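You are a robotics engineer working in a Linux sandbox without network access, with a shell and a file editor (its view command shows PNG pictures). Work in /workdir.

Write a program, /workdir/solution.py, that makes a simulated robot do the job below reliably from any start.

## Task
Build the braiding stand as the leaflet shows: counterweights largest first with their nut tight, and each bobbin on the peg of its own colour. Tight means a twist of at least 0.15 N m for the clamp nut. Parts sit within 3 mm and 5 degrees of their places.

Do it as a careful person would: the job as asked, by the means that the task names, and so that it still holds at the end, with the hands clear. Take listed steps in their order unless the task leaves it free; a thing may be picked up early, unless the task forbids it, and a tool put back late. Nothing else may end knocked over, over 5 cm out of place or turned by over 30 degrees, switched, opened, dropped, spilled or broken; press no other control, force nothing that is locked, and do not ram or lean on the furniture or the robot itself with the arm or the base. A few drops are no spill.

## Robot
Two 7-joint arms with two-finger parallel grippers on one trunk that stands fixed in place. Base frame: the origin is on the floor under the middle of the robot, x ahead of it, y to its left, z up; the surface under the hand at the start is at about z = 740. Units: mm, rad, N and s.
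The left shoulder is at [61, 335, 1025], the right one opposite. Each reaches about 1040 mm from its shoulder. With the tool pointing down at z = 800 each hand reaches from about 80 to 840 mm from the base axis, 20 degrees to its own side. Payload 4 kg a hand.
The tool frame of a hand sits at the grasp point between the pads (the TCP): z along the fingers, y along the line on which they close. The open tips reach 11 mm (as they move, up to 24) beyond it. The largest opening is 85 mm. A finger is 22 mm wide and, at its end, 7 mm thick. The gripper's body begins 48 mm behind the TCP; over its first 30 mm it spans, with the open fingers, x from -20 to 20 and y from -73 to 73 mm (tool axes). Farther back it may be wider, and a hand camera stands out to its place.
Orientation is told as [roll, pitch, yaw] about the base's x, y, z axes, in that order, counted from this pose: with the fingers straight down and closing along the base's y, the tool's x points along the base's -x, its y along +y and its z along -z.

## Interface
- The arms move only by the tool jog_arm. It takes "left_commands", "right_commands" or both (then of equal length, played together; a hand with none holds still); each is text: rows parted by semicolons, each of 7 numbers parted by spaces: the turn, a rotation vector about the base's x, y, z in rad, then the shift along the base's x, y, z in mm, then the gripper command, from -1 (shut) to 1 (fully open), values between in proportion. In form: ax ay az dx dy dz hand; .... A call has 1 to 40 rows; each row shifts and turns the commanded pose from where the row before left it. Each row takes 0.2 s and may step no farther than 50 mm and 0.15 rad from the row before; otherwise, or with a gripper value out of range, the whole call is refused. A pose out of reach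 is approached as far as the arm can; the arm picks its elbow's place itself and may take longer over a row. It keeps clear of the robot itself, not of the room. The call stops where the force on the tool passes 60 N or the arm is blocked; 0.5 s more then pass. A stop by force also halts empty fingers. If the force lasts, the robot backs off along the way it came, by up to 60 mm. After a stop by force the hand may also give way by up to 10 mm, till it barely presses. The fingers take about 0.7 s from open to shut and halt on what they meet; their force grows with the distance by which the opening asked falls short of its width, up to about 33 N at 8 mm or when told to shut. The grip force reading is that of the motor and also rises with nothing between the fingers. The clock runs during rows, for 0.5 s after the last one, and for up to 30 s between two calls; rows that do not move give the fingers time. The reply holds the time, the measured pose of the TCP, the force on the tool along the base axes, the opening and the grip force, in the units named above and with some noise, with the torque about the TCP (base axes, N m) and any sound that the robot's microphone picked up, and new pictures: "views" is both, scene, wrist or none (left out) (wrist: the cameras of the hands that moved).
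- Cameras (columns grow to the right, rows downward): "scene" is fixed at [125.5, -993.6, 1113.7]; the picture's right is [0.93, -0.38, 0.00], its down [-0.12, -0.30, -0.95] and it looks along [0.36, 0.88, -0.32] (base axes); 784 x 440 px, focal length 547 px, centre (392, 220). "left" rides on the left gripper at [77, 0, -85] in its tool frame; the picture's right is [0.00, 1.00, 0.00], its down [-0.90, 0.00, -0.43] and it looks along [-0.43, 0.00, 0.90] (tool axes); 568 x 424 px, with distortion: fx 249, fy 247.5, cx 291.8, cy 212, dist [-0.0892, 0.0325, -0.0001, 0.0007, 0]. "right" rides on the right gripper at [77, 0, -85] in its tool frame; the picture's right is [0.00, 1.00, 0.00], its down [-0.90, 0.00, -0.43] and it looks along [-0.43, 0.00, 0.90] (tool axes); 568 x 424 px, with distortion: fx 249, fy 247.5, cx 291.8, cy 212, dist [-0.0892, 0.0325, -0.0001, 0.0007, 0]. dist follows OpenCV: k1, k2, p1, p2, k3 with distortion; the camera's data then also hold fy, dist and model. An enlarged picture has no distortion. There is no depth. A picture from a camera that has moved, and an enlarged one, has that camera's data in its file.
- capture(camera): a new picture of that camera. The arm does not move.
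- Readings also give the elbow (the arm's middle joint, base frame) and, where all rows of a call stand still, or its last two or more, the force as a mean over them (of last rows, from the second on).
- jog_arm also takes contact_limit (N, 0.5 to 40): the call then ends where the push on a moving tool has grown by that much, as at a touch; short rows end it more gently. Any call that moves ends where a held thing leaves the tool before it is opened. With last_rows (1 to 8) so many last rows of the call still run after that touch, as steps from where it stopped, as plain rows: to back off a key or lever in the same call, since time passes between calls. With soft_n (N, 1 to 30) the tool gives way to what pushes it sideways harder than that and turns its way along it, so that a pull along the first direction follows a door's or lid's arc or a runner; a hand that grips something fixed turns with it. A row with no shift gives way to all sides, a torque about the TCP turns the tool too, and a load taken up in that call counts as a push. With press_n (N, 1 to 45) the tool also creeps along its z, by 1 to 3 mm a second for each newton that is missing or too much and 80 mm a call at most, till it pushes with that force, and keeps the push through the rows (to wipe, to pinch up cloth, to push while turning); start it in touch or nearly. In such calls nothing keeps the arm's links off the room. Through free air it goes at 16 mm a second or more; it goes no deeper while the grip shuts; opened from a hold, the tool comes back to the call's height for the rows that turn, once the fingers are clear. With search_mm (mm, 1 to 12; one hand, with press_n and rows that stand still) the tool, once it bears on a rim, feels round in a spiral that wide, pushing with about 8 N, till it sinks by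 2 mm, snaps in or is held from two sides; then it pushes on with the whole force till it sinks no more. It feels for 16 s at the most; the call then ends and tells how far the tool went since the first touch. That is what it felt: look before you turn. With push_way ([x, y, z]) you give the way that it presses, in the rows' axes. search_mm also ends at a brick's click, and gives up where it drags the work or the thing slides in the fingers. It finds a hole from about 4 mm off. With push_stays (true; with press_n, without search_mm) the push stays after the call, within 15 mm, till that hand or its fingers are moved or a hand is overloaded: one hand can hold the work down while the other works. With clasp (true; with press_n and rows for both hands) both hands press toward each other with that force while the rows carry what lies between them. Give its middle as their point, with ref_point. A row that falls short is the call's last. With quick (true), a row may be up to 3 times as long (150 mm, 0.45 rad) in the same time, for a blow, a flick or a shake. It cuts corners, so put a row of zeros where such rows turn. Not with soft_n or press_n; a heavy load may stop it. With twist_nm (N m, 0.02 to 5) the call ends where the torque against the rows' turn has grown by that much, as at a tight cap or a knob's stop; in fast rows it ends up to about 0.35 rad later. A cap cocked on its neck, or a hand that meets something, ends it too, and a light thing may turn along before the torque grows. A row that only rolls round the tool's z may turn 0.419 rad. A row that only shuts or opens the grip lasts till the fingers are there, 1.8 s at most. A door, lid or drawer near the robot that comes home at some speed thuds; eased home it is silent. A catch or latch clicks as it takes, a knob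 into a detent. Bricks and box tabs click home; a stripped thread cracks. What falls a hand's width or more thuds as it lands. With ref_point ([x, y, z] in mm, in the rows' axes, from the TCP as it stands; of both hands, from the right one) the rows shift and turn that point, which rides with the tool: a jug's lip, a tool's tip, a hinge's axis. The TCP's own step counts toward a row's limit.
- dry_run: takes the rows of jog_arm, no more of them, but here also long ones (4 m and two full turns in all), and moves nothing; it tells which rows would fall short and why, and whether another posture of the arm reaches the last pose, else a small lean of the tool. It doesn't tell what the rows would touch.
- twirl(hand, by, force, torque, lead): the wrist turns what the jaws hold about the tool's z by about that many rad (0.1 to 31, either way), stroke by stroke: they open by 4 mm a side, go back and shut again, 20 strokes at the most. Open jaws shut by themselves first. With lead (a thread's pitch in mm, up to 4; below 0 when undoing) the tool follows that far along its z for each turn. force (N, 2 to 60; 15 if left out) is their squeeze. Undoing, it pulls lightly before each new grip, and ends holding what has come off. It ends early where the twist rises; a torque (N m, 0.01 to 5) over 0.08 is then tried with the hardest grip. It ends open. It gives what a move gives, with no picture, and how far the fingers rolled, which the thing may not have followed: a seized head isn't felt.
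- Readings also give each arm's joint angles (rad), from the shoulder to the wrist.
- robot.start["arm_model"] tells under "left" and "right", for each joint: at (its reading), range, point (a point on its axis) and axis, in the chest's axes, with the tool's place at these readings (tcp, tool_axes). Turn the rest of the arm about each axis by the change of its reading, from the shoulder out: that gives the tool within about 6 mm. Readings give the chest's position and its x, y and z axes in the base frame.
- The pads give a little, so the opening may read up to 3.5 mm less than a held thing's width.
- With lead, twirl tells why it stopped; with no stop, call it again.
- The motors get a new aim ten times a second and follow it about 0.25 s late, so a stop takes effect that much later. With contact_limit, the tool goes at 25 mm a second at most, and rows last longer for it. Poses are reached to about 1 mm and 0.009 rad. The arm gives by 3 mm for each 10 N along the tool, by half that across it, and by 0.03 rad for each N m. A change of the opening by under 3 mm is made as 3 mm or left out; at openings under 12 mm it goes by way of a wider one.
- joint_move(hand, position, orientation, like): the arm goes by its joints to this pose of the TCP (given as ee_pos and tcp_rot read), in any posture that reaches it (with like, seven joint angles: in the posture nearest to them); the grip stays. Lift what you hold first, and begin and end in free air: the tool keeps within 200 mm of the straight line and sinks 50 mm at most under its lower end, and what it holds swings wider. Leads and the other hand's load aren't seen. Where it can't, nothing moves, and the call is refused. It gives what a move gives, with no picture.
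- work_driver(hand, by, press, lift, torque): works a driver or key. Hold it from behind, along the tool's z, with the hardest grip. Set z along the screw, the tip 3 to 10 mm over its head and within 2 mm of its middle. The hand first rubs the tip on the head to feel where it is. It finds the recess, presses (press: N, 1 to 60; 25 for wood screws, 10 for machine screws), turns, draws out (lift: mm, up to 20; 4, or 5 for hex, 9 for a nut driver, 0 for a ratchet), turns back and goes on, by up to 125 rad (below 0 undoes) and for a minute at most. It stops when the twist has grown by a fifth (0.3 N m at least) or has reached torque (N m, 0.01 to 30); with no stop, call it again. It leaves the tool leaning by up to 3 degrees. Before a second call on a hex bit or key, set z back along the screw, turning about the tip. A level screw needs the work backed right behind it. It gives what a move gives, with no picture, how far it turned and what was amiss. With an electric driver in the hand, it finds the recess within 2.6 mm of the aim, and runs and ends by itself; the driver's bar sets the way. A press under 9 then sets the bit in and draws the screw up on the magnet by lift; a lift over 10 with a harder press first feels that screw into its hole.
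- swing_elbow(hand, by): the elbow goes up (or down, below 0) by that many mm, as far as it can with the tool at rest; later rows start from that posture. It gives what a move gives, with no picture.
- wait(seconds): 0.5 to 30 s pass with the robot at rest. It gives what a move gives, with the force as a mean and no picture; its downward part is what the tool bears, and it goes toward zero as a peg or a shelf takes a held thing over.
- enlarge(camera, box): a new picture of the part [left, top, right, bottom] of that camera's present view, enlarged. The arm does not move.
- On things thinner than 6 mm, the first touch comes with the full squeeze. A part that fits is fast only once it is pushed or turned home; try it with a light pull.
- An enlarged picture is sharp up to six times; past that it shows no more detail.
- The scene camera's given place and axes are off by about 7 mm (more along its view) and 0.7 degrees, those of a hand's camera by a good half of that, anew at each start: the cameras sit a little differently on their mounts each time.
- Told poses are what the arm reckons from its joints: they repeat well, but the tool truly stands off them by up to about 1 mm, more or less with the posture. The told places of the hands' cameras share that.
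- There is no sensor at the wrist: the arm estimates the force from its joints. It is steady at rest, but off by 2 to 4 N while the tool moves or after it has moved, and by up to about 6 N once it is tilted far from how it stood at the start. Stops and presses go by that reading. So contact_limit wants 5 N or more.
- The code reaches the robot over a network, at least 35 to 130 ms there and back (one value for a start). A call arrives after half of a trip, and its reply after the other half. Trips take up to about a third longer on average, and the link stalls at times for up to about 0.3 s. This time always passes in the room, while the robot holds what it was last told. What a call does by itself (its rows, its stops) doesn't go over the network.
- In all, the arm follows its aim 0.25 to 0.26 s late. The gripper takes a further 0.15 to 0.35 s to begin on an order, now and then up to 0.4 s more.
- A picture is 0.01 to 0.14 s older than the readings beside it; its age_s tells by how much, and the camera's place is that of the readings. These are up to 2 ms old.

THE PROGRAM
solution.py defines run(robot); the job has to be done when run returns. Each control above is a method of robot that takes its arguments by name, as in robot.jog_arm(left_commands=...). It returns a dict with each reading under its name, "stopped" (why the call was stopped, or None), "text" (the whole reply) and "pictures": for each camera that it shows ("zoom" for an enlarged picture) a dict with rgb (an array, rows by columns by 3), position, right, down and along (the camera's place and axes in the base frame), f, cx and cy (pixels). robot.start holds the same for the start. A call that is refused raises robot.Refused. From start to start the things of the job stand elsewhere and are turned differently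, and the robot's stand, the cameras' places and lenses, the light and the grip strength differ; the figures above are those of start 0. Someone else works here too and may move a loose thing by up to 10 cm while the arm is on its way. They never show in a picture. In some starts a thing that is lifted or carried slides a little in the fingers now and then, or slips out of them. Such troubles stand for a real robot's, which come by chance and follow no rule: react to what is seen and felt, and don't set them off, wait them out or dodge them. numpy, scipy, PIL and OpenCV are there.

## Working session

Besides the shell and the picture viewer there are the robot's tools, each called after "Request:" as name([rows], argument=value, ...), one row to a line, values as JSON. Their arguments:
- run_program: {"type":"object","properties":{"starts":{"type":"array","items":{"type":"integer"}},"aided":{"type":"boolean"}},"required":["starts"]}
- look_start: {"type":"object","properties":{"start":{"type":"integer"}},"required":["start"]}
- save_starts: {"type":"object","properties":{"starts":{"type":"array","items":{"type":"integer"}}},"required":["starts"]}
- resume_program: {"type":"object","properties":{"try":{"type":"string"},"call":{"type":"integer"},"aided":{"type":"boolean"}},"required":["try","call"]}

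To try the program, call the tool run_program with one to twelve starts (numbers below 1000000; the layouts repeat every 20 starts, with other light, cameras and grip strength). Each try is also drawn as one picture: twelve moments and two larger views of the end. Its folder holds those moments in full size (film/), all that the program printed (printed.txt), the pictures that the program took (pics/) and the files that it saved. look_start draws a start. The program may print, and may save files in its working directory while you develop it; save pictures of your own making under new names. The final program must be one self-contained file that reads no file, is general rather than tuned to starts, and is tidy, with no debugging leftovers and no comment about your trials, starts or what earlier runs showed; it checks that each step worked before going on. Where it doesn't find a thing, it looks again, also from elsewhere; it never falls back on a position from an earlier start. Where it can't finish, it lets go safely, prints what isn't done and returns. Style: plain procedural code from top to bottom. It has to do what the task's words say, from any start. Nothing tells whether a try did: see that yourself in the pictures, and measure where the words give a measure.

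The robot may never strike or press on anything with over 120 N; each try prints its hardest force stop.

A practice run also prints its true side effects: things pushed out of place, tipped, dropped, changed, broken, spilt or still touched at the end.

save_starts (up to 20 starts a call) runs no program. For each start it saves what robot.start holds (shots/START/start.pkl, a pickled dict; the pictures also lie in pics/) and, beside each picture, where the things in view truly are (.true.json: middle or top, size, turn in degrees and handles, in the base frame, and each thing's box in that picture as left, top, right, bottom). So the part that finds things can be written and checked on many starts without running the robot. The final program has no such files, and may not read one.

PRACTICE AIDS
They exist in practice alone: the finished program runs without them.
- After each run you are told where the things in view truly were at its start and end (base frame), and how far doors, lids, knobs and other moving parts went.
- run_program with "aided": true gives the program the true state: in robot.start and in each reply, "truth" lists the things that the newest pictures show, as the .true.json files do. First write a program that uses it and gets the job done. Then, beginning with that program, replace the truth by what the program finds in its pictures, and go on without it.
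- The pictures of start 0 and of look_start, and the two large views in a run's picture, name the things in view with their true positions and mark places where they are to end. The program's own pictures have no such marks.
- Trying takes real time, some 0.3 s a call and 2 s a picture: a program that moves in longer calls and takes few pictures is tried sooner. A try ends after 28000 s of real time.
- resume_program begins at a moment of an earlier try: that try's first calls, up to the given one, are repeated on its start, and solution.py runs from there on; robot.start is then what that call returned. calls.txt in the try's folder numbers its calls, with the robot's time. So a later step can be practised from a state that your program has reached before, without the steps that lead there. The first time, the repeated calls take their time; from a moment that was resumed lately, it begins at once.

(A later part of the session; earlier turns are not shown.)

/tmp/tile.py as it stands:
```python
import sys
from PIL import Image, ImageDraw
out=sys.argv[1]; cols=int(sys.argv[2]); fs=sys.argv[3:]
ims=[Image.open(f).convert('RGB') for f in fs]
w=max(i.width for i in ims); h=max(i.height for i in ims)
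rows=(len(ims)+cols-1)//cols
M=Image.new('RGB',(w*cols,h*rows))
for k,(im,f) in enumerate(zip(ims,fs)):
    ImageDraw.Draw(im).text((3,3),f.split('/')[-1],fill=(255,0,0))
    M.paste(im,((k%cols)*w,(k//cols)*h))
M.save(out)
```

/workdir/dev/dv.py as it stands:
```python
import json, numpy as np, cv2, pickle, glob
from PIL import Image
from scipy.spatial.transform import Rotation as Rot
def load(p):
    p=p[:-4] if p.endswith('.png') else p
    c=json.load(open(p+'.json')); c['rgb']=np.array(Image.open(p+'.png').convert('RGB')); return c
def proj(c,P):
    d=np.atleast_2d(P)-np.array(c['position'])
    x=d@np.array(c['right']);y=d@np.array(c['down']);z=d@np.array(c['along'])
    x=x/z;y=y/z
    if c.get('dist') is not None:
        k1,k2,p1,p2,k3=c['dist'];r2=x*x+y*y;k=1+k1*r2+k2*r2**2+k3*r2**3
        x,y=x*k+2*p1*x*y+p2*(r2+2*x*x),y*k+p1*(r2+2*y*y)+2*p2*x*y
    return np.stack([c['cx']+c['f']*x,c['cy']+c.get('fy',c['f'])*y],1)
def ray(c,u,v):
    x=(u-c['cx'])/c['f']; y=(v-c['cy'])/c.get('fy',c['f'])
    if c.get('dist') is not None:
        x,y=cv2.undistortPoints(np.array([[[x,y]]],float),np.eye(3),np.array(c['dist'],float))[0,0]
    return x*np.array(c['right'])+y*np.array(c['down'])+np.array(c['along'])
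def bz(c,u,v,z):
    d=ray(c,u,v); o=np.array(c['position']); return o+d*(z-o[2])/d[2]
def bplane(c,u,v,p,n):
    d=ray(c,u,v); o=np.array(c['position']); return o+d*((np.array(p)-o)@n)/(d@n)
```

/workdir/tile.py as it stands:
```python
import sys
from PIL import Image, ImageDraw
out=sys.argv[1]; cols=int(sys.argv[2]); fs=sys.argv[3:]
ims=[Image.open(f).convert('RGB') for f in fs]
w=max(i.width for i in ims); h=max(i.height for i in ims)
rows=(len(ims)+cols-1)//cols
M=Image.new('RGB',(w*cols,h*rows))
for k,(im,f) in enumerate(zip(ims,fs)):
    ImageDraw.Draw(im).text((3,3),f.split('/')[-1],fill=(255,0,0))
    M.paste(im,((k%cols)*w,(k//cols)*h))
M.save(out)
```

```bash
cd /workdir; cat > /tmp/t.py <<'E'
import pickle,numpy as np
for s in (20,23):
    L=pickle.load(open(f'runs/007_start{s}/log.pkl','rb'))
    for r in L:
        for h,t in r.get('tg',{}).items():
            if h=='right': print(s,r['tag'],h[0],np.round(t[0]),round(t[1]),t[2],r[h+'_joint angles'],r[h+'_elbow'], [l[60:] for l in r['text'].split('\n') if 'reach' in l])
    m=L[0]['arm_model']['right']; print(m['at'],m['axis'][-1],m['axis'][0])
E
python3 /tmp/t.py | cut -c1-300
```

```text
20 s1 r [ 440 -330 1090] -15 10 [0.644, 0.38, 1.019, 1.419, -0.307, 1.688, -3.046] [194.1, -240.0, 1412.9] []
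20 s2 r [ 530. -415. 1050.] -15 -4 [0.456, 0.468, 1.004, 1.428, -0.41, 1.388, -2.859] [238.1, -252.0, 1397.8] []
20 via r [ 398.  -91. 1020.] 8 -12 [1.778, 0.496, 1.597, 1.826, -0.529, 1.148, -3.056] [29.2, -126.0, 1392.0] []
20 cright r [398. -91. 917.] 8 -12 [1.656, 0.719, 1.524, 2.03, -0.867, 1.004, -2.765] [47.1, -48.1, 1336.9] []
20 cright r [ 452. -113.  920.] -67 14 [1.255, 1.386, 2.079, 1.77, -1.26, 2.047, -3.056] [203.1, 60.1, 1097.0] ['ow 6 (row 6: joint 6, 7 at its end (1 is at the shoulder); short by 4.0 mm and 0.105 rad)']
20 cright r [ 402. -101.  917.] -157 18 [1.255, 1.384, 2.079, 1.773, -1.258, 2.047, -3.06] [202.8, 59.1, 1097.0] ['ow 1 (row 1: joint 6, 7 at its end (1 is at the shoulder); short by 4.0 mm and 0.14 rad)']
20 cright r [ 452. -104.  921.] -237 -5 [1.255, 1.384, 2.08, 1.778, -1.255, 2.047, -3.063] [202.8, 59.1, 1097.0] ['ow 1 (row 1: joint 6, 7 at its end (1 is at the shoulder); short by 5.0 mm and 0.122 rad)']
20 up r [ 402. -137. 1020.] -167 0 [1.576, 0.848, 1.951, 1.829, -0.806, 1.621, -2.042] [71.9, -10.8, 1298.9] []
20 via r [ 380. -430. 1090.] -45 0 [1.614, -0.024, 2.007, 1.719, -0.01, 1.463, 0.035] [75.0, -334.1, 1446.0] []
[0.52465, 0.4763, 0.92293, 1.55107, -0.38834, 1.3069, -2.69531] [-0.0018, 0.0006, 1.0] [0.0, 0.0, 1.0]
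23 s1 r [ 440 -330 1090] -15 10 [2.267, -0.656, 1.62, 1.417, 0.529, 1.78, 2.299] [231.2, -515.0, 1362.0] []
23 s2 r [ 614. -426. 1050.] -15 -4 [2.417, -0.859, 1.789, 1.087, 0.881, 1.677, 2.546] [304.0, -528.9, 1304.1] []
23 via r [ 482.  -98. 1020.] 2 -12 [2.847, -0.651, 1.735, 1.625, 0.845, 1.346, 1.963] [303.1, -390.0, 1363.0] []
23 cright r [482. -98. 917.] 2 -12 [2.913, -0.757, 1.881, 1.815, 1.009, 1.126, 1.798] [340.1, -381.0, 1335.1] []
23 cright r [ 533. -125.  920.] -73 14 [2.794, -0.836, 2.063, 1.504, 0.525, 1.145, 1.119] [354.9, -420.9, 1310.9] []
23 cright r [ 485. -108.  917.] -163 18 [3.058, -0.445, 2.393, 1.944, 0.654, 0.646, -0.757] [238.2, -328.0, 1406.9] []
23 cright r [ 534. -116.  921.] -243 -5 [2.99, -0.759, 2.257, 1.447, 0.51, 1.19, -1.869] [345.0, -357.9, 1334.1] []
23 up r [ 481. -144. 1020.] -173 0 [2.801, -0.677, 1.841, 1.484, 0.648, 1.475, -0.836] [308.9, -404.0, 1357.0] []
23 via r [ 380. -430. 1090.] -45 0 [1.855, -0.855, 1.068, 1.682, 0.764, 1.862, 1.644] [156.9, -629.0, 1304.9] []
[2.0094, -0.6154, 1.34862, 1.61373, 0.60161, 1.66155, 2.49634] [-0.0015, -0.0005, 1.0] [0.0, 0.0, 1.0]
```

```bash
cd /workdir; cat > /tmp/t.py <<'E'
import pickle,numpy as np,glob
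for s in range(20):
    d=pickle.load(open(f'shots/{s}/start.pkl','rb')); print(s,np.round(d['left_joint angles'],1).tolist(),np.round(d['right_joint angles'],1).tolist())
for s in range(20,32):
    d=pickle.load(open(f'runs/007_start{s}/log.pkl','rb'))[0]; print(s,np.round(d['left_joint angles'],1).tolist(),np.round(d['right_joint angles'],1).tolist())
E
python3 /tmp/t.py | sed 's/, / /g'
```

```text
0 [0.1 0.6 -0.6 1.2 0.3 1.4 2.5] [-0.8 0.6 -1.5 1.5 0.6 1.6 2.5]
1 [0.2 0.4 -0.5 1.4 0.2 1.4 2.5] [-0.7 0.5 -1.3 1.4 0.5 1.6 2.5]
2 [0.7 0.3 -0.1 1.5 0.0 1.3 2.4] [-0.8 0.6 -1.5 1.5 0.6 1.6 2.5]
3 [0.2 0.4 -0.4 1.4 0.2 1.3 2.4] [2.1 -0.7 1.4 1.7 0.7 1.6 2.4]
4 [0.0 0.5 -0.4 1.4 0.2 1.4 2.6] [-0.9 0.7 -1.6 1.6 0.7 1.5 2.4]
5 [-0.0 0.6 -0.7 1.3 0.4 1.4 2.5] [-0.5 0.6 -1.2 1.4 0.5 1.5 2.5]
6 [-0.5 0.6 -0.9 1.4 0.5 1.3 2.7] [-0.3 0.3 -0.9 1.5 0.3 1.4 2.5]
7 [0.7 0.3 -0.1 1.6 0.0 1.3 2.4] [0.7 0.3 1.1 1.5 -0.2 1.5 -2.7]
8 [-0.1 0.3 -0.8 1.5 0.2 1.4 2.5] [-0.8 0.7 -1.5 1.6 0.7 1.5 2.4]
9 [-0.6 0.6 -1.2 1.6 0.5 1.3 2.5] [-0.0 0.3 -0.7 1.4 0.2 1.5 2.5]
10 [0.1 0.6 -0.6 1.2 0.3 1.4 2.5] [-0.3 0.6 -1.0 1.4 0.5 1.4 2.5]
11 [0.8 0.4 -0.1 1.4 0.0 1.4 2.3] [-0.9 0.6 -1.6 1.6 0.6 1.6 2.5]
12 [0.3 0.4 -0.4 1.3 0.1 1.5 2.5] [-0.6 0.5 -1.3 1.4 0.5 1.6 2.5]
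13 [0.0 0.3 -0.6 1.4 0.2 1.5 2.5] [-0.5 0.6 -1.2 1.5 0.5 1.4 2.4]
14 [0.4 0.4 -0.3 1.4 0.1 1.4 2.4] [-0.9 0.5 -1.5 1.5 0.5 1.6 2.5]
15 [0.1 0.3 -0.5 1.5 0.2 1.4 2.5] [-0.7 0.5 -1.3 1.4 0.5 1.6 2.5]
16 [0.1 0.2 -0.4 1.5 0.1 1.4 2.7] [-0.2 0.5 -0.8 1.4 0.4 1.4 2.5]
17 [-0.7 0.4 -1.2 1.5 0.4 1.5 2.7] [0.1 0.4 -0.6 1.4 0.2 1.4 2.5]
18 [-0.0 0.2 -0.5 1.5 0.1 1.4 2.7] [-0.1 0.3 -0.8 1.5 0.2 1.4 2.5]
19 [0.0 0.6 -0.7 1.2 0.4 1.4 2.5] [-0.4 0.5 -1.0 1.5 0.5 1.3 2.5]
20 [0.3 0.4 -0.4 1.3 0.1 1.5 2.5] [0.5 0.5 0.9 1.6 -0.4 1.3 -2.7]
21 [0.2 0.6 -0.5 1.2 0.3 1.4 2.5] [-0.7 0.6 -1.3 1.6 0.6 1.4 2.5]
22 [0.2 0.6 -0.5 1.2 0.3 1.4 2.5] [0.2 0.6 0.9 1.4 -0.4 1.4 -2.5]
23 [0.6 0.5 -0.0 1.4 0.0 1.3 2.5] [2.0 -0.6 1.3 1.6 0.6 1.7 2.5]
24 [-0.1 0.6 -0.7 1.4 0.4 1.4 2.5] [-0.7 0.7 -1.5 1.6 0.7 1.5 2.3]
25 [-0.2 0.6 -0.8 1.4 0.4 1.4 2.5] [-0.5 0.6 -1.0 1.4 0.5 1.3 2.7]
26 [-0.2 0.5 -0.8 1.4 0.4 1.4 2.5] [-0.0 0.3 -0.7 1.4 0.2 1.5 2.5]
27 [0.8 0.4 0.0 1.5 -0.0 1.2 2.3] [0.6 0.3 1.1 1.5 -0.3 1.5 -2.6]
28 [0.1 0.6 -0.6 1.2 0.3 1.4 2.5] [-0.3 0.3 -0.9 1.6 0.2 1.4 2.6]
29 [-0.3 0.6 -0.6 1.4 0.3 1.3 2.8] [0.0 0.4 -0.6 1.5 0.2 1.4 2.5]
30 [0.1 0.3 -0.5 1.4 0.1 1.5 2.5] [-0.7 0.5 -1.4 1.4 0.5 1.6 2.5]
31 [0.7 0.4 -0.1 1.4 0.0 1.3 2.3] [0.6 0.4 1.2 1.5 -0.4 1.4 -2.6]
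```

```bash
cd /workdir; cat > /tmp/t.py <<'E'
import pickle,numpy as np
from scipy.spatial.transform import Rotation as Rot
np.set_printoptions(precision=2,suppress=True,linewidth=200)
R0=np.diag([-1.,1,-1])
def ori(yaw,tilt=0): return Rot.from_euler('z',yaw,degrees=True).as_matrix()@Rot.from_euler('y',tilt,degrees=True).as_matrix()@R0
def fk(m,q):
    R=np.eye(3);t=np.array([0,0,1024.8]);ax=[];pt=[]
    for i in range(7):
        a=np.array(m['axis'][i]);a=a/np.linalg.norm(a);p=np.array(m['point'][i])
        ax.append(R@a);pt.append(R@p+t)
        Ri=Rot.from_rotvec(a*(q[i]-m['at'][i])).as_matrix()
        t=t+R@(p-Ri@p);R=R@Ri
    P=R@np.array(m['tcp'])+t
    return P,R@np.array(m['tool_axes']).T,np.array(ax),np.array(pt)
for s in (21,24):
    L=pickle.load(open(f'runs/007_start{s}/log.pkl','rb'))
    for h in('left','right'):
        m=L[0]['arm_model'][h];q=np.array(L[0][h+'_joint angles']);cur=(np.array(L[0][h+'_ee_pos']),0,0)
        for r in L:
            if h in r.get('tg',{}):
                tg=r['tg'][h]
                for k in range(1,61):
                    p=cur[0]+(np.array(tg[0])-cur[0])*k/60;Rt=ori(cur[1]+(tg[1]-cur[1])*k/60,cur[2]+(tg[2]-cur[2])*k/60)
                    for it in range(2):
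                        P,R,ax,pt=fk(m,q)
                        J=np.vstack([np.cross(ax,P-pt).T,ax.T]);e=np.r_[p-P,Rot.from_matrix(Rt@R.T).as_rotvec()]
                        q=q+np.linalg.pinv(J)@e
                qt=np.array(r[h+'_joint angles'])
                print(s,h,r['tag'],qt,q-qt,fk(m,qt)[0]-r[h+'_ee_pos'])
                q=qt;cur=(np.array(tg[0]),tg[1],tg[2])
E
python3 /tmp/t.py | head -24
```

```text
21 left s1 [-0.35  0.32 -0.45  1.38  0.08  1.63  2.78] [ 0.01  0.    0.02 -0.   -0.01  0.    0.01] [-0.3   0.09  0.1 ]
21 left s2 [-0.15  0.48 -0.4   1.25  0.23  1.39  2.47] [-0.   -0.01  0.01  0.01 -0.01 -0.01  0.01] [ 0.46 -0.4   0.61]
21 left via [-0.56  0.07 -0.27  1.65  0.02  1.42  2.65] [ 0.01  0.    0.   -0.    0.    0.   -0.  ] [-0.02  0.26 -0.29]
21 left via [ 0.35  0.48 -0.71  1.46  0.48  1.17  2.29] [-0.   -0.   -0.01 -0.    0.    0.   -0.  ] [ 0.73  0.78 -0.29]
21 left cleft [ 0.39  0.59 -0.64  1.65  0.6   0.91  2.15] [ 0. -0.  0.  0. -0. -0.  0.] [ 0.71 -0.37  0.22]
21 left cleft [ 0.26  0.73 -0.48  1.32  0.08  1.13  1.46] [ 0.   -0.    0.01  0.   -0.01  0.    0.  ] [-0.38 -0.12 -0.36]
21 left cleft [ 0.87  0.43  0.14  1.82  0.01  0.59 -0.21] [-0.01 -0.   -0.01  0.    0.01 -0.   -0.01] [ 0.49 -0.18  0.18]
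21 left cleft [ 0.84  0.71  0.41  1.28 -0.37  1.23 -1.24] [ 0.01 -0.    0.01  0.01 -0.01 -0.    0.01] [ 0.08  0.11 -0.38]
21 left up [ 0.78  0.47  0.19  1.34 -0.09  1.35 -0.21] [-0.01 -0.   -0.01  0.    0.01 -0.   -0.01] [ 0.14  0.48 -0.12]
21 right s1 [-0.76  0.55 -1.26  1.36  0.41  1.72  2.43] [ 0.    0.   -0.   -0.    0.    0.   -0.01] [-0.36 -0.55 -0.25]
21 right s2 [-0.62  0.68 -1.14  1.25  0.65  1.52  2.46] [-0.01  0.   -0.01  0.01  0.01 -0.01 -0.01] [-0.18  0.37 -0.04]
21 right via [-0.02  0.57 -1.2   1.58  0.73  1.27  2.04] [-0.   -0.01  0.01  0.   -0.01 -0.01  0.01] [-0.48  0.28 -0.32]
21 right cright [ 0.05  0.67 -1.07  1.78  0.88  1.03  1.87] [-0.01  0.01 -0.01 -0.    0.01  0.01 -0.  ] [-0.29 -0.01  0.36]
21 right cright [-0.08  0.77 -0.9   1.47  0.38  1.11  1.21] [ 0.   -0.    0.01  0.   -0.   -0.01  0.  ] [-0.55 -0.39 -0.65]
21 right cright [ 0.55  0.36 -0.17  1.94  0.25  0.56 -0.44] [-0.07  0.01 -0.09 -0.01  0.07  0.01 -0.06] [-0.06 -0.43 -0.57]
21 right cright [ 0.58  0.6   0.11  1.45 -0.17  1.12 -1.36] [ 0.  0. -0. -0.  0.  0. -0.] [ 0.55 -0.04  0.07]
21 right up [ 0.46  0.38 -0.15  1.48  0.06  1.29 -0.34] [ 0.    0.    0.   -0.01  0.    0.01 -0.  ] [-0.14  0.1  -0.02]
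21 right via [-1.07  0.11 -0.84  1.64  0.08  1.43  2.57] [ 0.72 -0.05  0.79  0.02 -0.08 -0.01  0.09] [ 0.11 -0.01  0.09]
24 left s1 [-0.51  0.36 -0.7   1.38  0.15  1.64  2.7 ] [ 0.01  0.    0.01 -0.    0.    0.    0.  ] [0.26 0.14 0.34]
24 left s2 [-0.2   0.56 -0.6   1.18  0.36  1.44  2.35] [-0. -0.  0. -0.  0.  0.  0.] [ 0.01 -0.19 -0.14]
24 left via [-0.76  0.08 -0.5   1.64  0.04  1.43  2.62] [-0. -0.  0.  0.  0. -0.  0.] [ 0.44 -0.61 -0.15]
24 left via [ 0.33  0.59 -0.84  1.36  0.6   1.25  2.23] [-0.    0.   -0.01 -0.    0.01  0.01 -0.  ] [-0.2  -0.54  0.36]
24 left cleft [ 0.36  0.68 -0.76  1.55  0.7   1.    2.1 ] [-0. -0. -0.  0.  0.  0. -0.] [-0.85 -0.17 -0.27]
24 left cleft [ 0.25  0.82 -0.6   1.2   0.2   1.19  1.38] [ 0.  0. -0. -0.  0.  0. -0.] [ 0.24  0.74 -0.22]
```

```bash
cd /workdir; cat > /tmp/t.py <<'E'
import pickle,numpy as np
from scipy.spatial.transform import Rotation as Rot
np.set_printoptions(precision=2,suppress=True,linewidth=200)
R0=np.diag([-1.,1,-1])
s_=0.4305;c_=np.sqrt(1-s_**2)
C0=np.array([[0,1,0],[-c_,0,-s_],[-s_,0,c_]]).T
for s in (21,24,28):
    L=pickle.load(open(f'runs/007_start{s}/log.pkl','rb'))
    for h in('left','right'):
        for r in L:
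            if h in r['pictures']:
                c=r['pictures'][h];R=Rot.from_euler('xyz',r[h+'_tcp_rot']).as_matrix()@R0
                M=np.array([c['right'],c['down'],c['along']]).T
                Rc=M@C0.T
                print(s,h,r['tag'],Rc.T@(c['position']-r[h+'_ee_pos']),1000*Rot.from_matrix(R.T@Rc).as_rotvec(),c['age_s'])
E
python3 /tmp/t.py | head -35
```

```text
21 left start [ 76.04   0.47 -84.45] [-0.08 -0.67  1.2 ] 0.046
21 left s1 [ 76.19   0.25 -84.31] [ 1.12 -0.69  0.51] 0.02
21 left s2 [ 76.16  -0.07 -84.66] [ 0.59  0.11 -0.45] 0.027
21 left cleft [ 76.28   0.55 -84.15] [ 0.39 -0.9  -0.02] 0.033
21 left cleft [ 76.03  -0.33 -84.59] [0.86 0.88 1.13] 0.022
21 left cleft [ 77.03  -0.74 -84.38] [1.15 1.43 0.14] 0.042
21 left cleft [ 77.87   0.08 -84.43] [-0.95  0.86 -0.63] 0.035
21 right start [ 76.51  -0.12 -84.58] [-0.67  0.89 -0.3 ] 0.042
21 right s1 [ 76.46  -0.11 -84.6 ] [-0.04  0.01 -0.66] 0.016
21 right s2 [ 76.7   -0.38 -84.19] [-0.53 -1.37  0.07] 0.023
21 right cright [ 76.84  -0.2  -84.73] [-0.24 -0.63  0.43] 0.029
21 right cright [ 76.4    0.27 -84.69] [-0.58  0.09 -0.34] 0.031
21 right cright [ 77.19   0.49 -84.33] [-0.17  1.34 -0.15] 0.028
21 right cright [ 77.07  -0.31 -84.41] [0.37 1.74 0.34] 0.032
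24 left start [ 77.22   0.56 -84.4 ] [ 0.66  1.35 -0.1 ] 0.047
24 left s1 [ 76.94   0.91 -84.42] [-0.85  1.99  0.14] 0.038
24 left s2 [ 76.97   0.46 -84.08] [0.26 2.58 0.49] 0.05
24 left cleft [ 77.59   0.55 -84.24] [ 1.4   0.97 -0.16] 0.046
24 left cleft [ 76.59   0.92 -84.39] [-0.55  2.32  0.7 ] 0.043
24 left cleft [ 75.79  -0.31 -84.69] [-0.26 -1.57 -0.61] 0.022
24 left cleft [ 77.34  -0.86 -84.73] [ 0.66 -1.46 -0.32] 0.046
24 right start [ 76.68   0.19 -84.32] [-0.36  0.99 -0.7 ] 0.029
24 right s1 [ 77.12   0.21 -84.63] [ 1.07  1.56 -0.38] 0.054
24 right s2 [ 76.78   0.09 -84.53] [ 0.24  1.52 -0.28] 0.032
24 right cright [ 76.82   0.15 -84.26] [-0.08  1.25  1.07] 0.027
24 right cright [ 77.02   0.02 -84.39] [ 1.91  1.98 -0.47] 0.034
24 right cright [ 76.88  -0.15 -84.61] [ 0.03 -0.5   0.08] 0.03
24 right cright [ 76.61  -0.23 -84.87] [-2.46 -1.19  0.07] 0.054
28 left start [ 77.32  -0.49 -84.3 ] [ 0.1   1.35 -1.56] 0.015
28 left s1 [ 77.44  -0.7  -84.05] [-0.96  1.11 -0.93] 0.017
28 left s2 [ 77.51  -0.57 -84.2 ] [-1.23  2.21 -1.18] 0.028
28 left cleft [ 77.15  -0.86 -84.29] [ 1.45  1.59 -0.37] 0.03
28 left cleft [ 77.66  -0.17 -84.05] [ 0.31  1.39 -2.26] 0.015
28 left cleft [ 76.81   1.03 -84.52] [ 0.54 -1.46 -2.02] 0.03
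28 left cleft [ 76.13   0.34 -84.5 ] [ 1.61 -1.25 -2.05] 0.039
```

```bash
cd /workdir; cat > /tmp/ba.py <<'E'
import sys; sys.path.insert(0,'dev')
from dv import *
from scipy.optimize import least_squares
np.set_printoptions(precision=2,suppress=True,linewidth=200)
R0=np.diag([-1.,1,-1]); s_=0.4305;c_=np.sqrt(1-s_**2)
C0=np.array([[0,1,0],[-c_,0,-s_],[-s_,0,c_]]).T
def mk(r,h,src,key=None):
    c=dict(r['pictures'][key or h]); c['img']=cv2.GaussianBlur(c['rgb'].astype(np.float32),(0,0),0.7)
    c['M0']=np.array([c['right'],c['down'],c['along']]).T; c['o0']=np.array(c['position'])
    if src=='tcp':
        R=Rot.from_euler('xyz',r[h+'_tcp_rot']).as_matrix()@R0
        c['M0']=R@C0; c['o0']=r[h+'_ee_pos']+R@[77,0,-84.5]
    return c
def mount(c,m):
    M=c['M0']@Rot.from_rotvec(m[3:]/1000).as_matrix(); c=dict(c); c['position']=c['o0']+c['M0']@m[:3]; c['right'],c['down'],c['along']=M.T; return c
A=np.linspace(0,2*np.pi,40,endpoint=False); U=np.c_[np.cos(A),np.sin(A),0*A]; T=np.c_[-np.sin(A),np.cos(A),0*A]
def outline(b,g):
    Rz=Rot.from_euler('z',b[3],degrees=True).as_matrix(); P=[]
    for k in range(8):
        a=np.radians(22.5+45*k); P.append(np.array([g[0]*np.cos(a),g[0]*np.sin(a),g[5]])+g[1]*U)
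    for sx in(-1,1):
        for sy in(-1,1): P.append(np.array([sx*g[2],sy*g[3],0])+g[4]*U[::2])
    return np.vstack(P)@Rz.T+b[:3], np.vstack([T]*8+[T[::2]]*4)@Rz.T
def edges(c,P,Tn,span):
    uv=proj(c,P); t=proj(c,P+0.1*Tn)-uv; t/=np.linalg.norm(t,axis=1)[:,None]; n=np.c_[t[:,1],-t[:,0]]
    s=np.arange(-span,span+.01,0.5); q=(uv[:,None]+s[None,:,None]*n[:,None]-OFF).astype(np.float32)
    pr=cv2.remap(c['img'],q[...,0],q[...,1],cv2.INTER_CUBIC)
    g=np.linalg.norm(pr[:,2:]-pr[:,:-2],axis=2); k=np.clip(g.argmax(1),1,g.shape[1]-2); i=np.arange(len(k))
    a,b,d=g[i,k-1],g[i,k],g[i,k+1]; off=s[k+1]+0.25*(a-d)/np.minimum(a-2*b+d,-1e-3)
    ok=(b>8)&(b>=a)&(b>=d)&(uv[:,1]<250)&(uv[:,1]>5)&(uv[:,0]>5)&(uv[:,0]<562)
    return uv+off[:,None]*n,n,ok
OFF=0.5
for s in (21,23,24,25,26,28,29,30):
  L=pickle.load(open(f'runs/007_start{s}/log.pkl','rb'))
  tb=[t for t in L[1]['truth']+L[0]['truth'] if 'base' in t['name']][0]
  for h in('left','right'):
   for src in('cam','tcp'):
    cs=[mk(r,h,src) for r in L if r['tag']=='c'+h]
    x=np.r_[np.zeros(6),tb['centre'][:2],762,tb['yaw']+90,100,22.5,33,42,6.2,0.]
    for span in(8,4,2.5):
        obs=[edges(mount(c,x[:6]),*outline(x[6:10],x[10:]),span) for c in cs]
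        def res(x):
            P=outline(x[6:10],x[10:])[0]
            return np.concatenate([((proj(mount(c,x[:6]),P)-o)*n).sum(1)[ok] for c,(o,n,ok) in zip(cs,obs)]+[[(x[10]-100)*10]])
        x=least_squares(res,x,loss='cauchy',f_scale=span/6).x
    e=res(x); print(s,h[0],src,x[:6],x[6:8]-tb['centre'][:2],x[8:9],x[11:],'med %.2f'%np.median(abs(e)))
E
python3 /tmp/ba.py
```

```text
21 l cam [-3.54 -0.78 -7.4   1.6   0.38 -3.  ] [0.24 0.24] [763.11] [23.06 33.69 42.84  6.02  0.31] med 0.11
21 l tcp [-4.03 -0.56 -7.29  2.21  2.11 -6.07] [-0.61 -0.24] [763.19] [23.06 33.68 42.83  6.01  0.29] med 0.15
21 r cam [ 5.56 -1.77 -3.14  3.06 -2.97 13.64] [ 0.17 -0.3 ] [764.06] [23.03 33.69 42.83  6.09  0.26] med 0.16
21 r tcp [ 5.63 -1.6  -3.65  2.93 -3.02 13.14] [-0.39 -0.14] [764.49] [23.03 33.7  42.86  6.09  0.3 ] med 0.11
23 l cam [ -3.87  -0.49  -4.83   0.44  -3.95 -10.69] [0.36 0.47] [762.98] [23.03 33.67 42.83  6.11  0.26] med 0.11
23 l tcp [-3.43 -0.03 -5.12  1.77 -5.71 -8.23] [-0.53 -0.07] [763.68] [23.03 33.67 42.83  6.12  0.28] med 0.12
23 r cam [ -1.21  -2.72 -11.95  -2.66  -2.93   1.79] [-0.5   0.69] [763.82] [23.06 33.7  42.8   6.01  0.19] med 0.10
23 r tcp [ -2.99  -2.15 -12.41  -2.31   3.61  -8.22] [-0.62  0.7 ] [764.48] [23.06 33.68 42.83  6.    0.18] med 0.14
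24 l cam [ 1.45  0.33  3.8   1.16 -0.25 -1.68] [-0.93  0.18] [763.65] [23.03 33.67 42.86  6.09  0.21] med 0.10
24 l tcp [ 1.57  0.63  3.66  1.62 -0.75 -2.22] [-0.11 -0.48] [763.97] [23.03 33.68 42.87  6.09  0.22] med 0.14
24 r cam [  1.5   -2.33 -10.73   4.58   1.39  -4.57] [-0.53  0.13] [763.53] [23.04 33.71 42.88  6.01  0.33] med 0.10
24 r tcp [ 1.53 -2.41 -9.84  5.13  1.14 -3.17] [-0.11 -0.01] [762.65] [23.04 33.71 42.86  5.99  0.29] med 0.09
25 l cam [  2.25   3.75  -1.92  -2.41 -12.43   8.19] [-0.48  0.99] [764.08] [23.05 33.68 42.85  6.05  0.31] med 0.15
25 l tcp [  2.15   3.49  -0.39  -1.73 -12.     7.6 ] [ 0.18 -0.12] [762.79] [23.05 33.69 42.84  6.06  0.3 ] med 0.14
25 r cam [ -6.31   0.55 -10.73   0.11   5.03 -20.36] [0.31 0.96] [763.84] [23.08 33.68 42.83  5.95  0.17] med 0.13
25 r tcp [ -5.05   0.27 -10.15  -0.75  -0.52 -10.07] [0.42 0.45] [763.13] [23.07 33.69 42.84  5.96  0.18] med 0.10
26 l cam [  3.42   3.62  -8.37   3.6  -17.02  21.01] [-0.97 -0.87] [764.51] [23.14 33.65 42.76  5.9  -0.18] med 0.27
26 l tcp [  2.6    3.66  -8.71   2.66 -12.36  11.2 ] [ 0.05 -0.66] [765.21] [23.13 33.66 42.77  5.9  -0.23] med 0.26
26 r cam [  4.55  -1.09  -8.46   6.94 -11.87  17.17] [-0.1   0.81] [767.07] [23.   33.69 42.88  6.1   0.24] med 0.21
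26 r tcp [  5.26  -0.68  -8.24   7.83 -15.05  22.05] [0.33 0.49] [766.98] [23.01 33.67 42.91  6.09  0.26] med 0.22
28 l cam [-2.05  2.2   1.29 -0.71  8.94 -8.64] [-0.96 -0.87] [763.66] [23.11 33.68 42.82  5.91  0.34] med 0.18
28 l tcp [-1.14  2.77  0.64 -0.01  4.53 -4.22] [-0.34  0.08] [764.55] [23.11 33.69 42.82  5.91  0.31] med 0.16
28 r cam [ 0.38  2.96 -7.32 10.27 -9.69  2.92] [-1.01  0.24] [763.76] [23.08 33.69 42.88  5.89  0.37] med 0.16
28 r tcp [-0.32  3.36 -7.53 11.03 -6.35 -2.87] [-0.29  0.22] [763.99] [23.09 33.69 42.87  5.9   0.35] med 0.14
29 l cam [ 1.68 -0.05 -0.24  8.2  -5.8   3.83] [-1.56 -0.96] [764.05] [23.03 33.68 42.85  6.07  0.22] med 0.11
29 l tcp [ 2.02 -0.47  1.11  7.99 -6.37  2.83] [ 0.06 -0.48] [762.88] [23.03 33.67 42.86  6.07  0.19] med 0.12
29 r cam [ 1.62 -0.65 -6.25  0.33 -2.09 -2.73] [-0.76 -0.48] [763.31] [22.98 33.68 42.88  6.19  0.3 ] med 0.08
29 r tcp [ 1.52  0.03 -6.76  1.34 -0.71 -5.17] [-0.11 -0.61] [764.04] [22.99 33.68 42.85  6.19  0.28] med 0.11
30 l cam [ 1.82  1.2  -4.07  1.99 -1.22  5.94] [-0.55 -1.82] [764.39] [22.61 33.09 42.1   6.04  0.25] med 0.11
30 l tcp [ 1.    1.37 -6.91  2.86  2.98 -4.  ] [-0.43 -0.63] [762.67] [23.01 33.72 42.85  6.15  0.27] med 0.11
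30 r cam [-1.31 -4.42 -4.95  6.16 -2.7   3.07] [-0.67 -0.64] [763.66] [22.64 33.17 42.21  6.05  0.28] med 0.08
30 r tcp [-1.8  -4.48 -0.51  6.51 -0.89 -1.87] [-0.22 -0.23] [764.19] [22.21 32.55 41.41  5.94  0.29] med 0.09
```

```bash
cd /workdir; python3 - <<'E'
s=open('/tmp/ba.py').read()
s=s.replace("100,22.5,33,42,6.2,0.]","98,22.5,33,42,6.0,0.25]").replace("[[(x[10]-100)*10]]","[[(x[10]-98)*10],x[:3]/3*.5,x[3:6]/5*.5]").replace("for src in('cam','tcp')","for src in('tcp',)")
s=s.replace("(uv[:,1]<250)","(uv[:,1]<(250 if 'dist' in c else 415))")
s+='''    out=[]
    i=[k for k,r in enumerate(L) if r['tag']=='z'+h][0]
    for c in (mk(L[i-1],h,'cam'),mk(L[i],h,'cam','zoom')):
        c=mount(c,x[:6]); b=x[6:10].copy()
        for span in (5,3):
            o,n,ok=edges(c,*outline(b,x[10:]),span)
            b=least_squares(lambda b:((proj(c,outline(b,x[10:])[0])-o)*n).sum(1)[ok],b,loss='cauchy',f_scale=0.4).x
        out.append(c['M0'].T@(b[:3]-c['position']))
    print('     zoom-wide',out[1]-out[0],out[0])
'''
open('/tmp/ba.py','w').write(s)
E
python3 /tmp/ba.py
```

```text
21 l tcp [-3.83 -1.16 -1.94  2.13  1.45 -4.35] [-0.59 -0.26] [763.11] [22.6  33.01 41.98  5.89  0.3 ] med 0.16
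     zoom-wide [ 0.   -0.11  0.11] [  4.51 -25.84 258.71]
21 r tcp [ 5.36 -2.15  1.57  2.88 -2.23 11.49] [-0.39 -0.14] [764.46] [22.57 33.02 41.99  5.97  0.29] med 0.11
     zoom-wide [-0.07 -0.23  0.1 ] [ -4.91 -25.94 254.56]
23 l tcp [-3.34 -0.59  0.17  1.82 -5.89 -7.63] [-0.52 -0.08] [763.61] [22.57 32.99 41.97  5.99  0.27] med 0.12
     zoom-wide [ 0.58 -0.28 -0.23] [  3.26 -26.83 255.83]
23 r tcp [-2.69 -2.62 -7.05 -2.16  2.48 -6.08] [-0.61  0.69] [764.47] [22.6  33.01 41.97  5.88  0.17] med 0.14
     zoom-wide [ 0.18 -0.49 -0.07] [  2.17 -25.21 261.98]
24 l tcp [   1.02   13.22 -107.06    2.29    3.23   -8.4 ] [-0.77 -0.81] [764.99] [33.05 48.3  61.48  8.74  0.27] med 0.09
     zoom-wide [-0.   -0.11  0.14] [ -0.12 -43.17 361.73]
24 r tcp [ 1.5  -3.   -4.42  4.92  1.07 -2.76] [-0.11 -0.01] [762.56] [22.58 33.04 42.01  5.87  0.3 ] med 0.10
     zoom-wide [-0.   -0.3   0.04] [ -1.37 -25.56 262.05]
25 l tcp [  2.02   2.86   4.8   -1.68 -11.52   6.38] [ 0.16 -0.11] [762.75] [22.59 33.01 41.99  5.94  0.29] med 0.15
     zoom-wide [ 0.4  -1.13 -0.28] [ -3.35 -30.93 252.29]
25 r tcp [-4.86 -0.31 -4.84 -0.84 -0.87 -9.41] [0.39 0.44] [763.16] [22.6  33.01 41.99  5.84  0.17] med 0.10
     zoom-wide [ 0.05 -0.09  0.15] [  6.03 -26.59 261.5 ]
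26 l tcp [  2.33   2.96  -3.42   2.34 -10.85   5.67] [ 0.02 -0.64] [765.16] [22.68 32.99 41.91  5.79 -0.19] med 0.25
     zoom-wide [-0.2   0.21  0.3 ] [ -2.57 -30.29 259.57]
26 r tcp [  4.93  -1.21  -2.95   7.75 -14.16  20.82] [0.33 0.47] [766.96] [22.55 32.99 42.04  5.97  0.24] med 0.23
     zoom-wide [-0.52  0.93  1.13] [ -5.05 -26.32 255.9 ]
28 l tcp [-1.08  2.27  5.78  0.4   4.23 -3.33] [-0.31  0.07] [764.53] [22.65 33.01 41.95  5.79  0.33] med 0.16
     zoom-wide [ 0.02 -0.69 -0.1 ] [  1.73 -29.9  250.55]
28 r tcp [-0.29  2.72 -2.33 10.87 -6.52 -2.58] [-0.3   0.21] [764.05] [22.63 33.02 42.01  5.79  0.36] med 0.13
     zoom-wide [-0.07 -0.11  0.15] [  0.23 -30.81 257.01]
29 l tcp [ 1.81 -1.05  6.3   7.93 -5.63  1.68] [ 0.05 -0.49] [762.83] [22.56 33.   42.    5.94  0.18] med 0.12
     zoom-wide [ 0.59 -0.68  0.46] [ -2.45 -26.2  251.18]
29 r tcp [ 1.45 -0.5  -1.54  1.3  -0.51 -5.64] [-0.12 -0.62] [764.08] [22.53 33.01 41.99  6.07  0.26] med 0.11
     zoom-wide [ 0.1  -0.12 -0.11] [ -0.89 -26.37 257.65]
30 l tcp [ 0.8   1.28 -7.56  2.6   3.86 -6.04] [-0.33 -0.67] [762.3] [23.1  33.84 43.02  6.17  0.27] med 0.11
     zoom-wide [-0.01 -0.21  0.29] [-25.01 -34.03 263.91]
30 r tcp [-1.73 -4.46 -0.67  6.59 -1.15 -1.53] [-0.21 -0.22] [764.14] [22.23 32.57 41.45  5.94  0.29] med 0.09
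     zoom-wide [-0.01  0.11  0.04] [ 11.92 -25.37 255.83]
```

```bash
cd /workdir
cat > /tmp/st.py <<'E'
import sys; sys.path.insert(0,'dev')
from dv import *
import collections
np.set_printoptions(precision=2,suppress=True,linewidth=200)
S=collections.defaultdict(list)
A=np.linspace(0,2*np.pi,24,endpoint=False); U=np.c_[np.cos(A),np.sin(A),0*A]
names='yellow purple green pink blue orange red teal'.split()
for f in glob.glob('runs/00[67]_start*/log.pkl'):
  L=pickle.load(open(f,'rb'))
  th={(t['name'],tuple(t['centre'])):t for r in L for t in r.get('truth',[])}.values()
  tb=[t for t in th if 'base' in t['name']][0]
  for r in L:
    if r['tag'] not in('s1','s2','cleft'): continue
    for h in('left','right'):
      if h not in r['pictures']: continue
      c=r['pictures'][h]; im=np.log(cv2.GaussianBlur(c['rgb'].astype(np.float32),(0,0),0.7)+8)
      def at(P):
        uv=proj(c,P)-.5
        if (uv[:,0]<3).any() or (uv[:,0]>564).any() or (uv[:,1]<3).any() or (uv[:,1]>245).any(): return None
        return np.median(cv2.remap(im,uv[:,0].astype('f4')[None],uv[:,1].astype('f4')[None],1)[0],0)
      top=im[:245].reshape(-1,3); lum=top.sum(1); ref=np.median(top[lum>np.percentile(lum,75)],0)
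      S['ref'].append([ref[0]-ref[1],ref[2]-ref[1],ref[1]])
      def add(k,P):
        v=at(P)
        if v is not None: v=v-ref; S[k].append([v[0]-v[1],v[2]-v[1],v[1]])
      for t in th:
        p=np.array([*t['centre'][:2],t['foot_top_z'][1]])
        if 'weight' in t['name'] and 'bobbin' not in t['name']:
            add('brass',p+U*t['size'][0]*.3); add('table',p+U*(t['size'][0]/2+8)); add('brasshole',p+U*1)
        if 'bobbin' in t['name']: add('bob',p+U*11); add('bobhole',p+U*1); add('table',p-[0,0,38]+U*35)
        if 'rail' in t['name']: add('rail',p+U*7)
        if 'leg' == t['name'][-3:]: add('rack',p*[1,1,0]+[0,0,757]+U*17); add('legtop',p+U*2)
        if 'base' in t['name']:
            p[2]=764; add('base',p+U*25)
            for k in range(8):
                a=np.radians(t['yaw']+90+22.5+45*k); add(names[k],p+98*np.array([np.cos(a),np.sin(a),0])+U*14)
for k,v in S.items():
    v=np.array(v); print('%-9s'%k,len(v),'R/G',np.percentile(v[:,0],[1,10,50,90,99]),'B/G',np.percentile(v[:,1],[1,10,50,90,99]),'G',np.percentile(v[:,2],[1,10,50,90,99]))
E
python3 /tmp/st.py
```

```text
ref       128 R/G [-0.04  0.    0.03  0.07  0.12] B/G [-0.16 -0.14 -0.09 -0.06 -0.05] G [5.09 5.17 5.27 5.48 5.54]
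base      97 R/G [0.18 0.21 0.24 0.28 0.32] B/G [-0.17 -0.16 -0.09 -0.05 -0.03] G [-1.09 -0.96 -0.78 -0.63 -0.56]
yellow    79 R/G [0.09 0.1  0.11 0.12 0.14] B/G [-1.05 -0.99 -0.91 -0.83 -0.66] G [-0.43 -0.32 -0.15 -0.06  0.01]
purple    91 R/G [0.27 0.29 0.32 0.36 0.38] B/G [0.43 0.59 0.66 0.71 0.74] G [-1.24 -1.06 -0.94 -0.82 -0.76]
green     71 R/G [-0.63 -0.59 -0.55 -0.41 -0.21] B/G [-0.58 -0.54 -0.48 -0.42 -0.35] G [-0.67 -0.53 -0.36 -0.26 -0.22]
pink      80 R/G [0.33 0.36 0.39 0.42 0.46] B/G [0.2  0.26 0.28 0.3  0.31] G [-0.79 -0.56 -0.39 -0.3  -0.26]
blue      68 R/G [-0.45 -0.39 -0.33 -0.28 -0.17] B/G [0.39 0.53 0.6  0.65 0.68] G [-0.94 -0.81 -0.66 -0.54 -0.48]
teal      87 R/G [-0.97 -0.92 -0.82 -0.6  -0.09] B/G [-0.06  0.05  0.08  0.1   0.1 ] G [-0.76 -0.67 -0.41 -0.33 -0.26]
bob       159 R/G [0.09 0.12 0.14 0.16 0.21] B/G [-0.27 -0.23 -0.19 -0.16 -0.11] G [-0.42 -0.3  -0.2  -0.13 -0.09]
bobhole   170 R/G [0.12 0.13 0.16 0.25 0.32] B/G [-0.59 -0.42 -0.22 -0.17 -0.15] G [-1.67 -1.24 -0.36 -0.17 -0.08]
table     267 R/G [-0.01 -0.    0.    0.03  0.07] B/G [-0.05 -0.02 -0.    0.    0.01] G [-0.29 -0.2  -0.08 -0.02  0.05]
orange    73 R/G [0.41 0.43 0.47 0.51 0.53] B/G [-0.67 -0.59 -0.48 -0.4  -0.37] G [-0.7  -0.61 -0.49 -0.39 -0.33]
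red       91 R/G [0.66 0.8  0.89 1.01 1.04] B/G [0.07 0.13 0.17 0.2  0.21] G [-1.32 -1.22 -1.06 -0.91 -0.69]
brass     126 R/G [-0.07  0.05  0.2   0.23  0.23] B/G [-0.85 -0.83 -0.77 -0.37 -0.09] G [-0.88 -0.67 -0.31  0.09  0.25]
brasshole 140 R/G [-0.01  0.11  0.21  0.27  0.33] B/G [-1.29 -0.97 -0.78 -0.54 -0.19] G [-1.38 -1.   -0.51 -0.06  0.24]
rail      69 R/G [0.18 0.19 0.23 0.27 0.31] B/G [-0.17 -0.15 -0.09 -0.04 -0.02] G [-1.1  -1.03 -0.85 -0.7  -0.64]
rack      114 R/G [-0.07 -0.06 -0.04 -0.    0.14] B/G [-0.18  0.03  0.09  0.13  0.14] G [-0.79 -0.7  -0.6  -0.49 -0.41]
legtop    52 R/G [0.   0.01 0.14 0.17 0.18] B/G [-0.25 -0.24 -0.2  -0.03  0.01] G [-0.7  -0.48 -0.3  -0.12 -0.05]
```

```bash
cd /workdir; cat > /tmp/t.py <<'E'
import sys; sys.path.insert(0,'dev')
from dv import *
np.set_printoptions(precision=1,suppress=True,linewidth=200)
P='runs/003_start5/pics/'
a=load(P+'008_left'); z1=load(P+'001_zoom'); z2=load(P+'002_zoom'); z5=load(P+'005_zoom'); z7=load(P+'007_zoom')
def tri(*o):
    A=np.zeros((3,3));b=np.zeros(3)
    for c,u,v in o:
        d=ray(c,u,v);d/=np.linalg.norm(d);M=np.eye(3)-np.outer(d,d);A+=M;b+=M@c['position']
    return np.linalg.solve(A,b)
TL=tri((a,397,321),(z1,17,60)); TR=tri((a,106,317),(z2,1519-784,108))
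BL=bz(a,414,94,743); BR=bz(a,72,101,743)
print(TL,TR,BL,BR,np.linalg.norm(TL-TR),np.linalg.norm(BL-BR),np.linalg.norm(TL-BL),np.linalg.norm(TR-BR))
O=(BL+BR)/2; ex=(BL-BR)/np.linalg.norm(BL-BR); ey=(TL+TR)/2-O; print(O,ex,ey, np.degrees(np.arcsin(ey[2]/np.linalg.norm(ey)))); ey/=np.linalg.norm(ey)
u,v=np.meshgrid(np.arange(200,-200,-.5),np.arange(380,-20,-.5))
uv=proj(z7,O+u.reshape(-1,1)*ex+v.reshape(-1,1)*ey).astype('f4').reshape(800,800,2)
im=cv2.remap(z7['rgb'],uv[...,0],uv[...,1],1)
for k in range(0,800,100): cv2.line(im,(k,0),(k,799),(255,0,0));cv2.line(im,(0,k+60),(799,k+60),(255,0,0))
Image.fromarray(im).save('/tmp/a.png')
E
python3 /tmp/t.py
```

```text
[ 817.4  171.6 1004.8] [ 824.9 -245.2 1002.4] [676.7 172.  743. ] [ 681.7 -246.   743. ] 416.82230147254927 417.9985650880306 297.2096942804895 296.34157674587186
[679.2 -37.  743. ] [-0.  1.  0.] [141.9   0.2 260.6] 61.42483462446794
```

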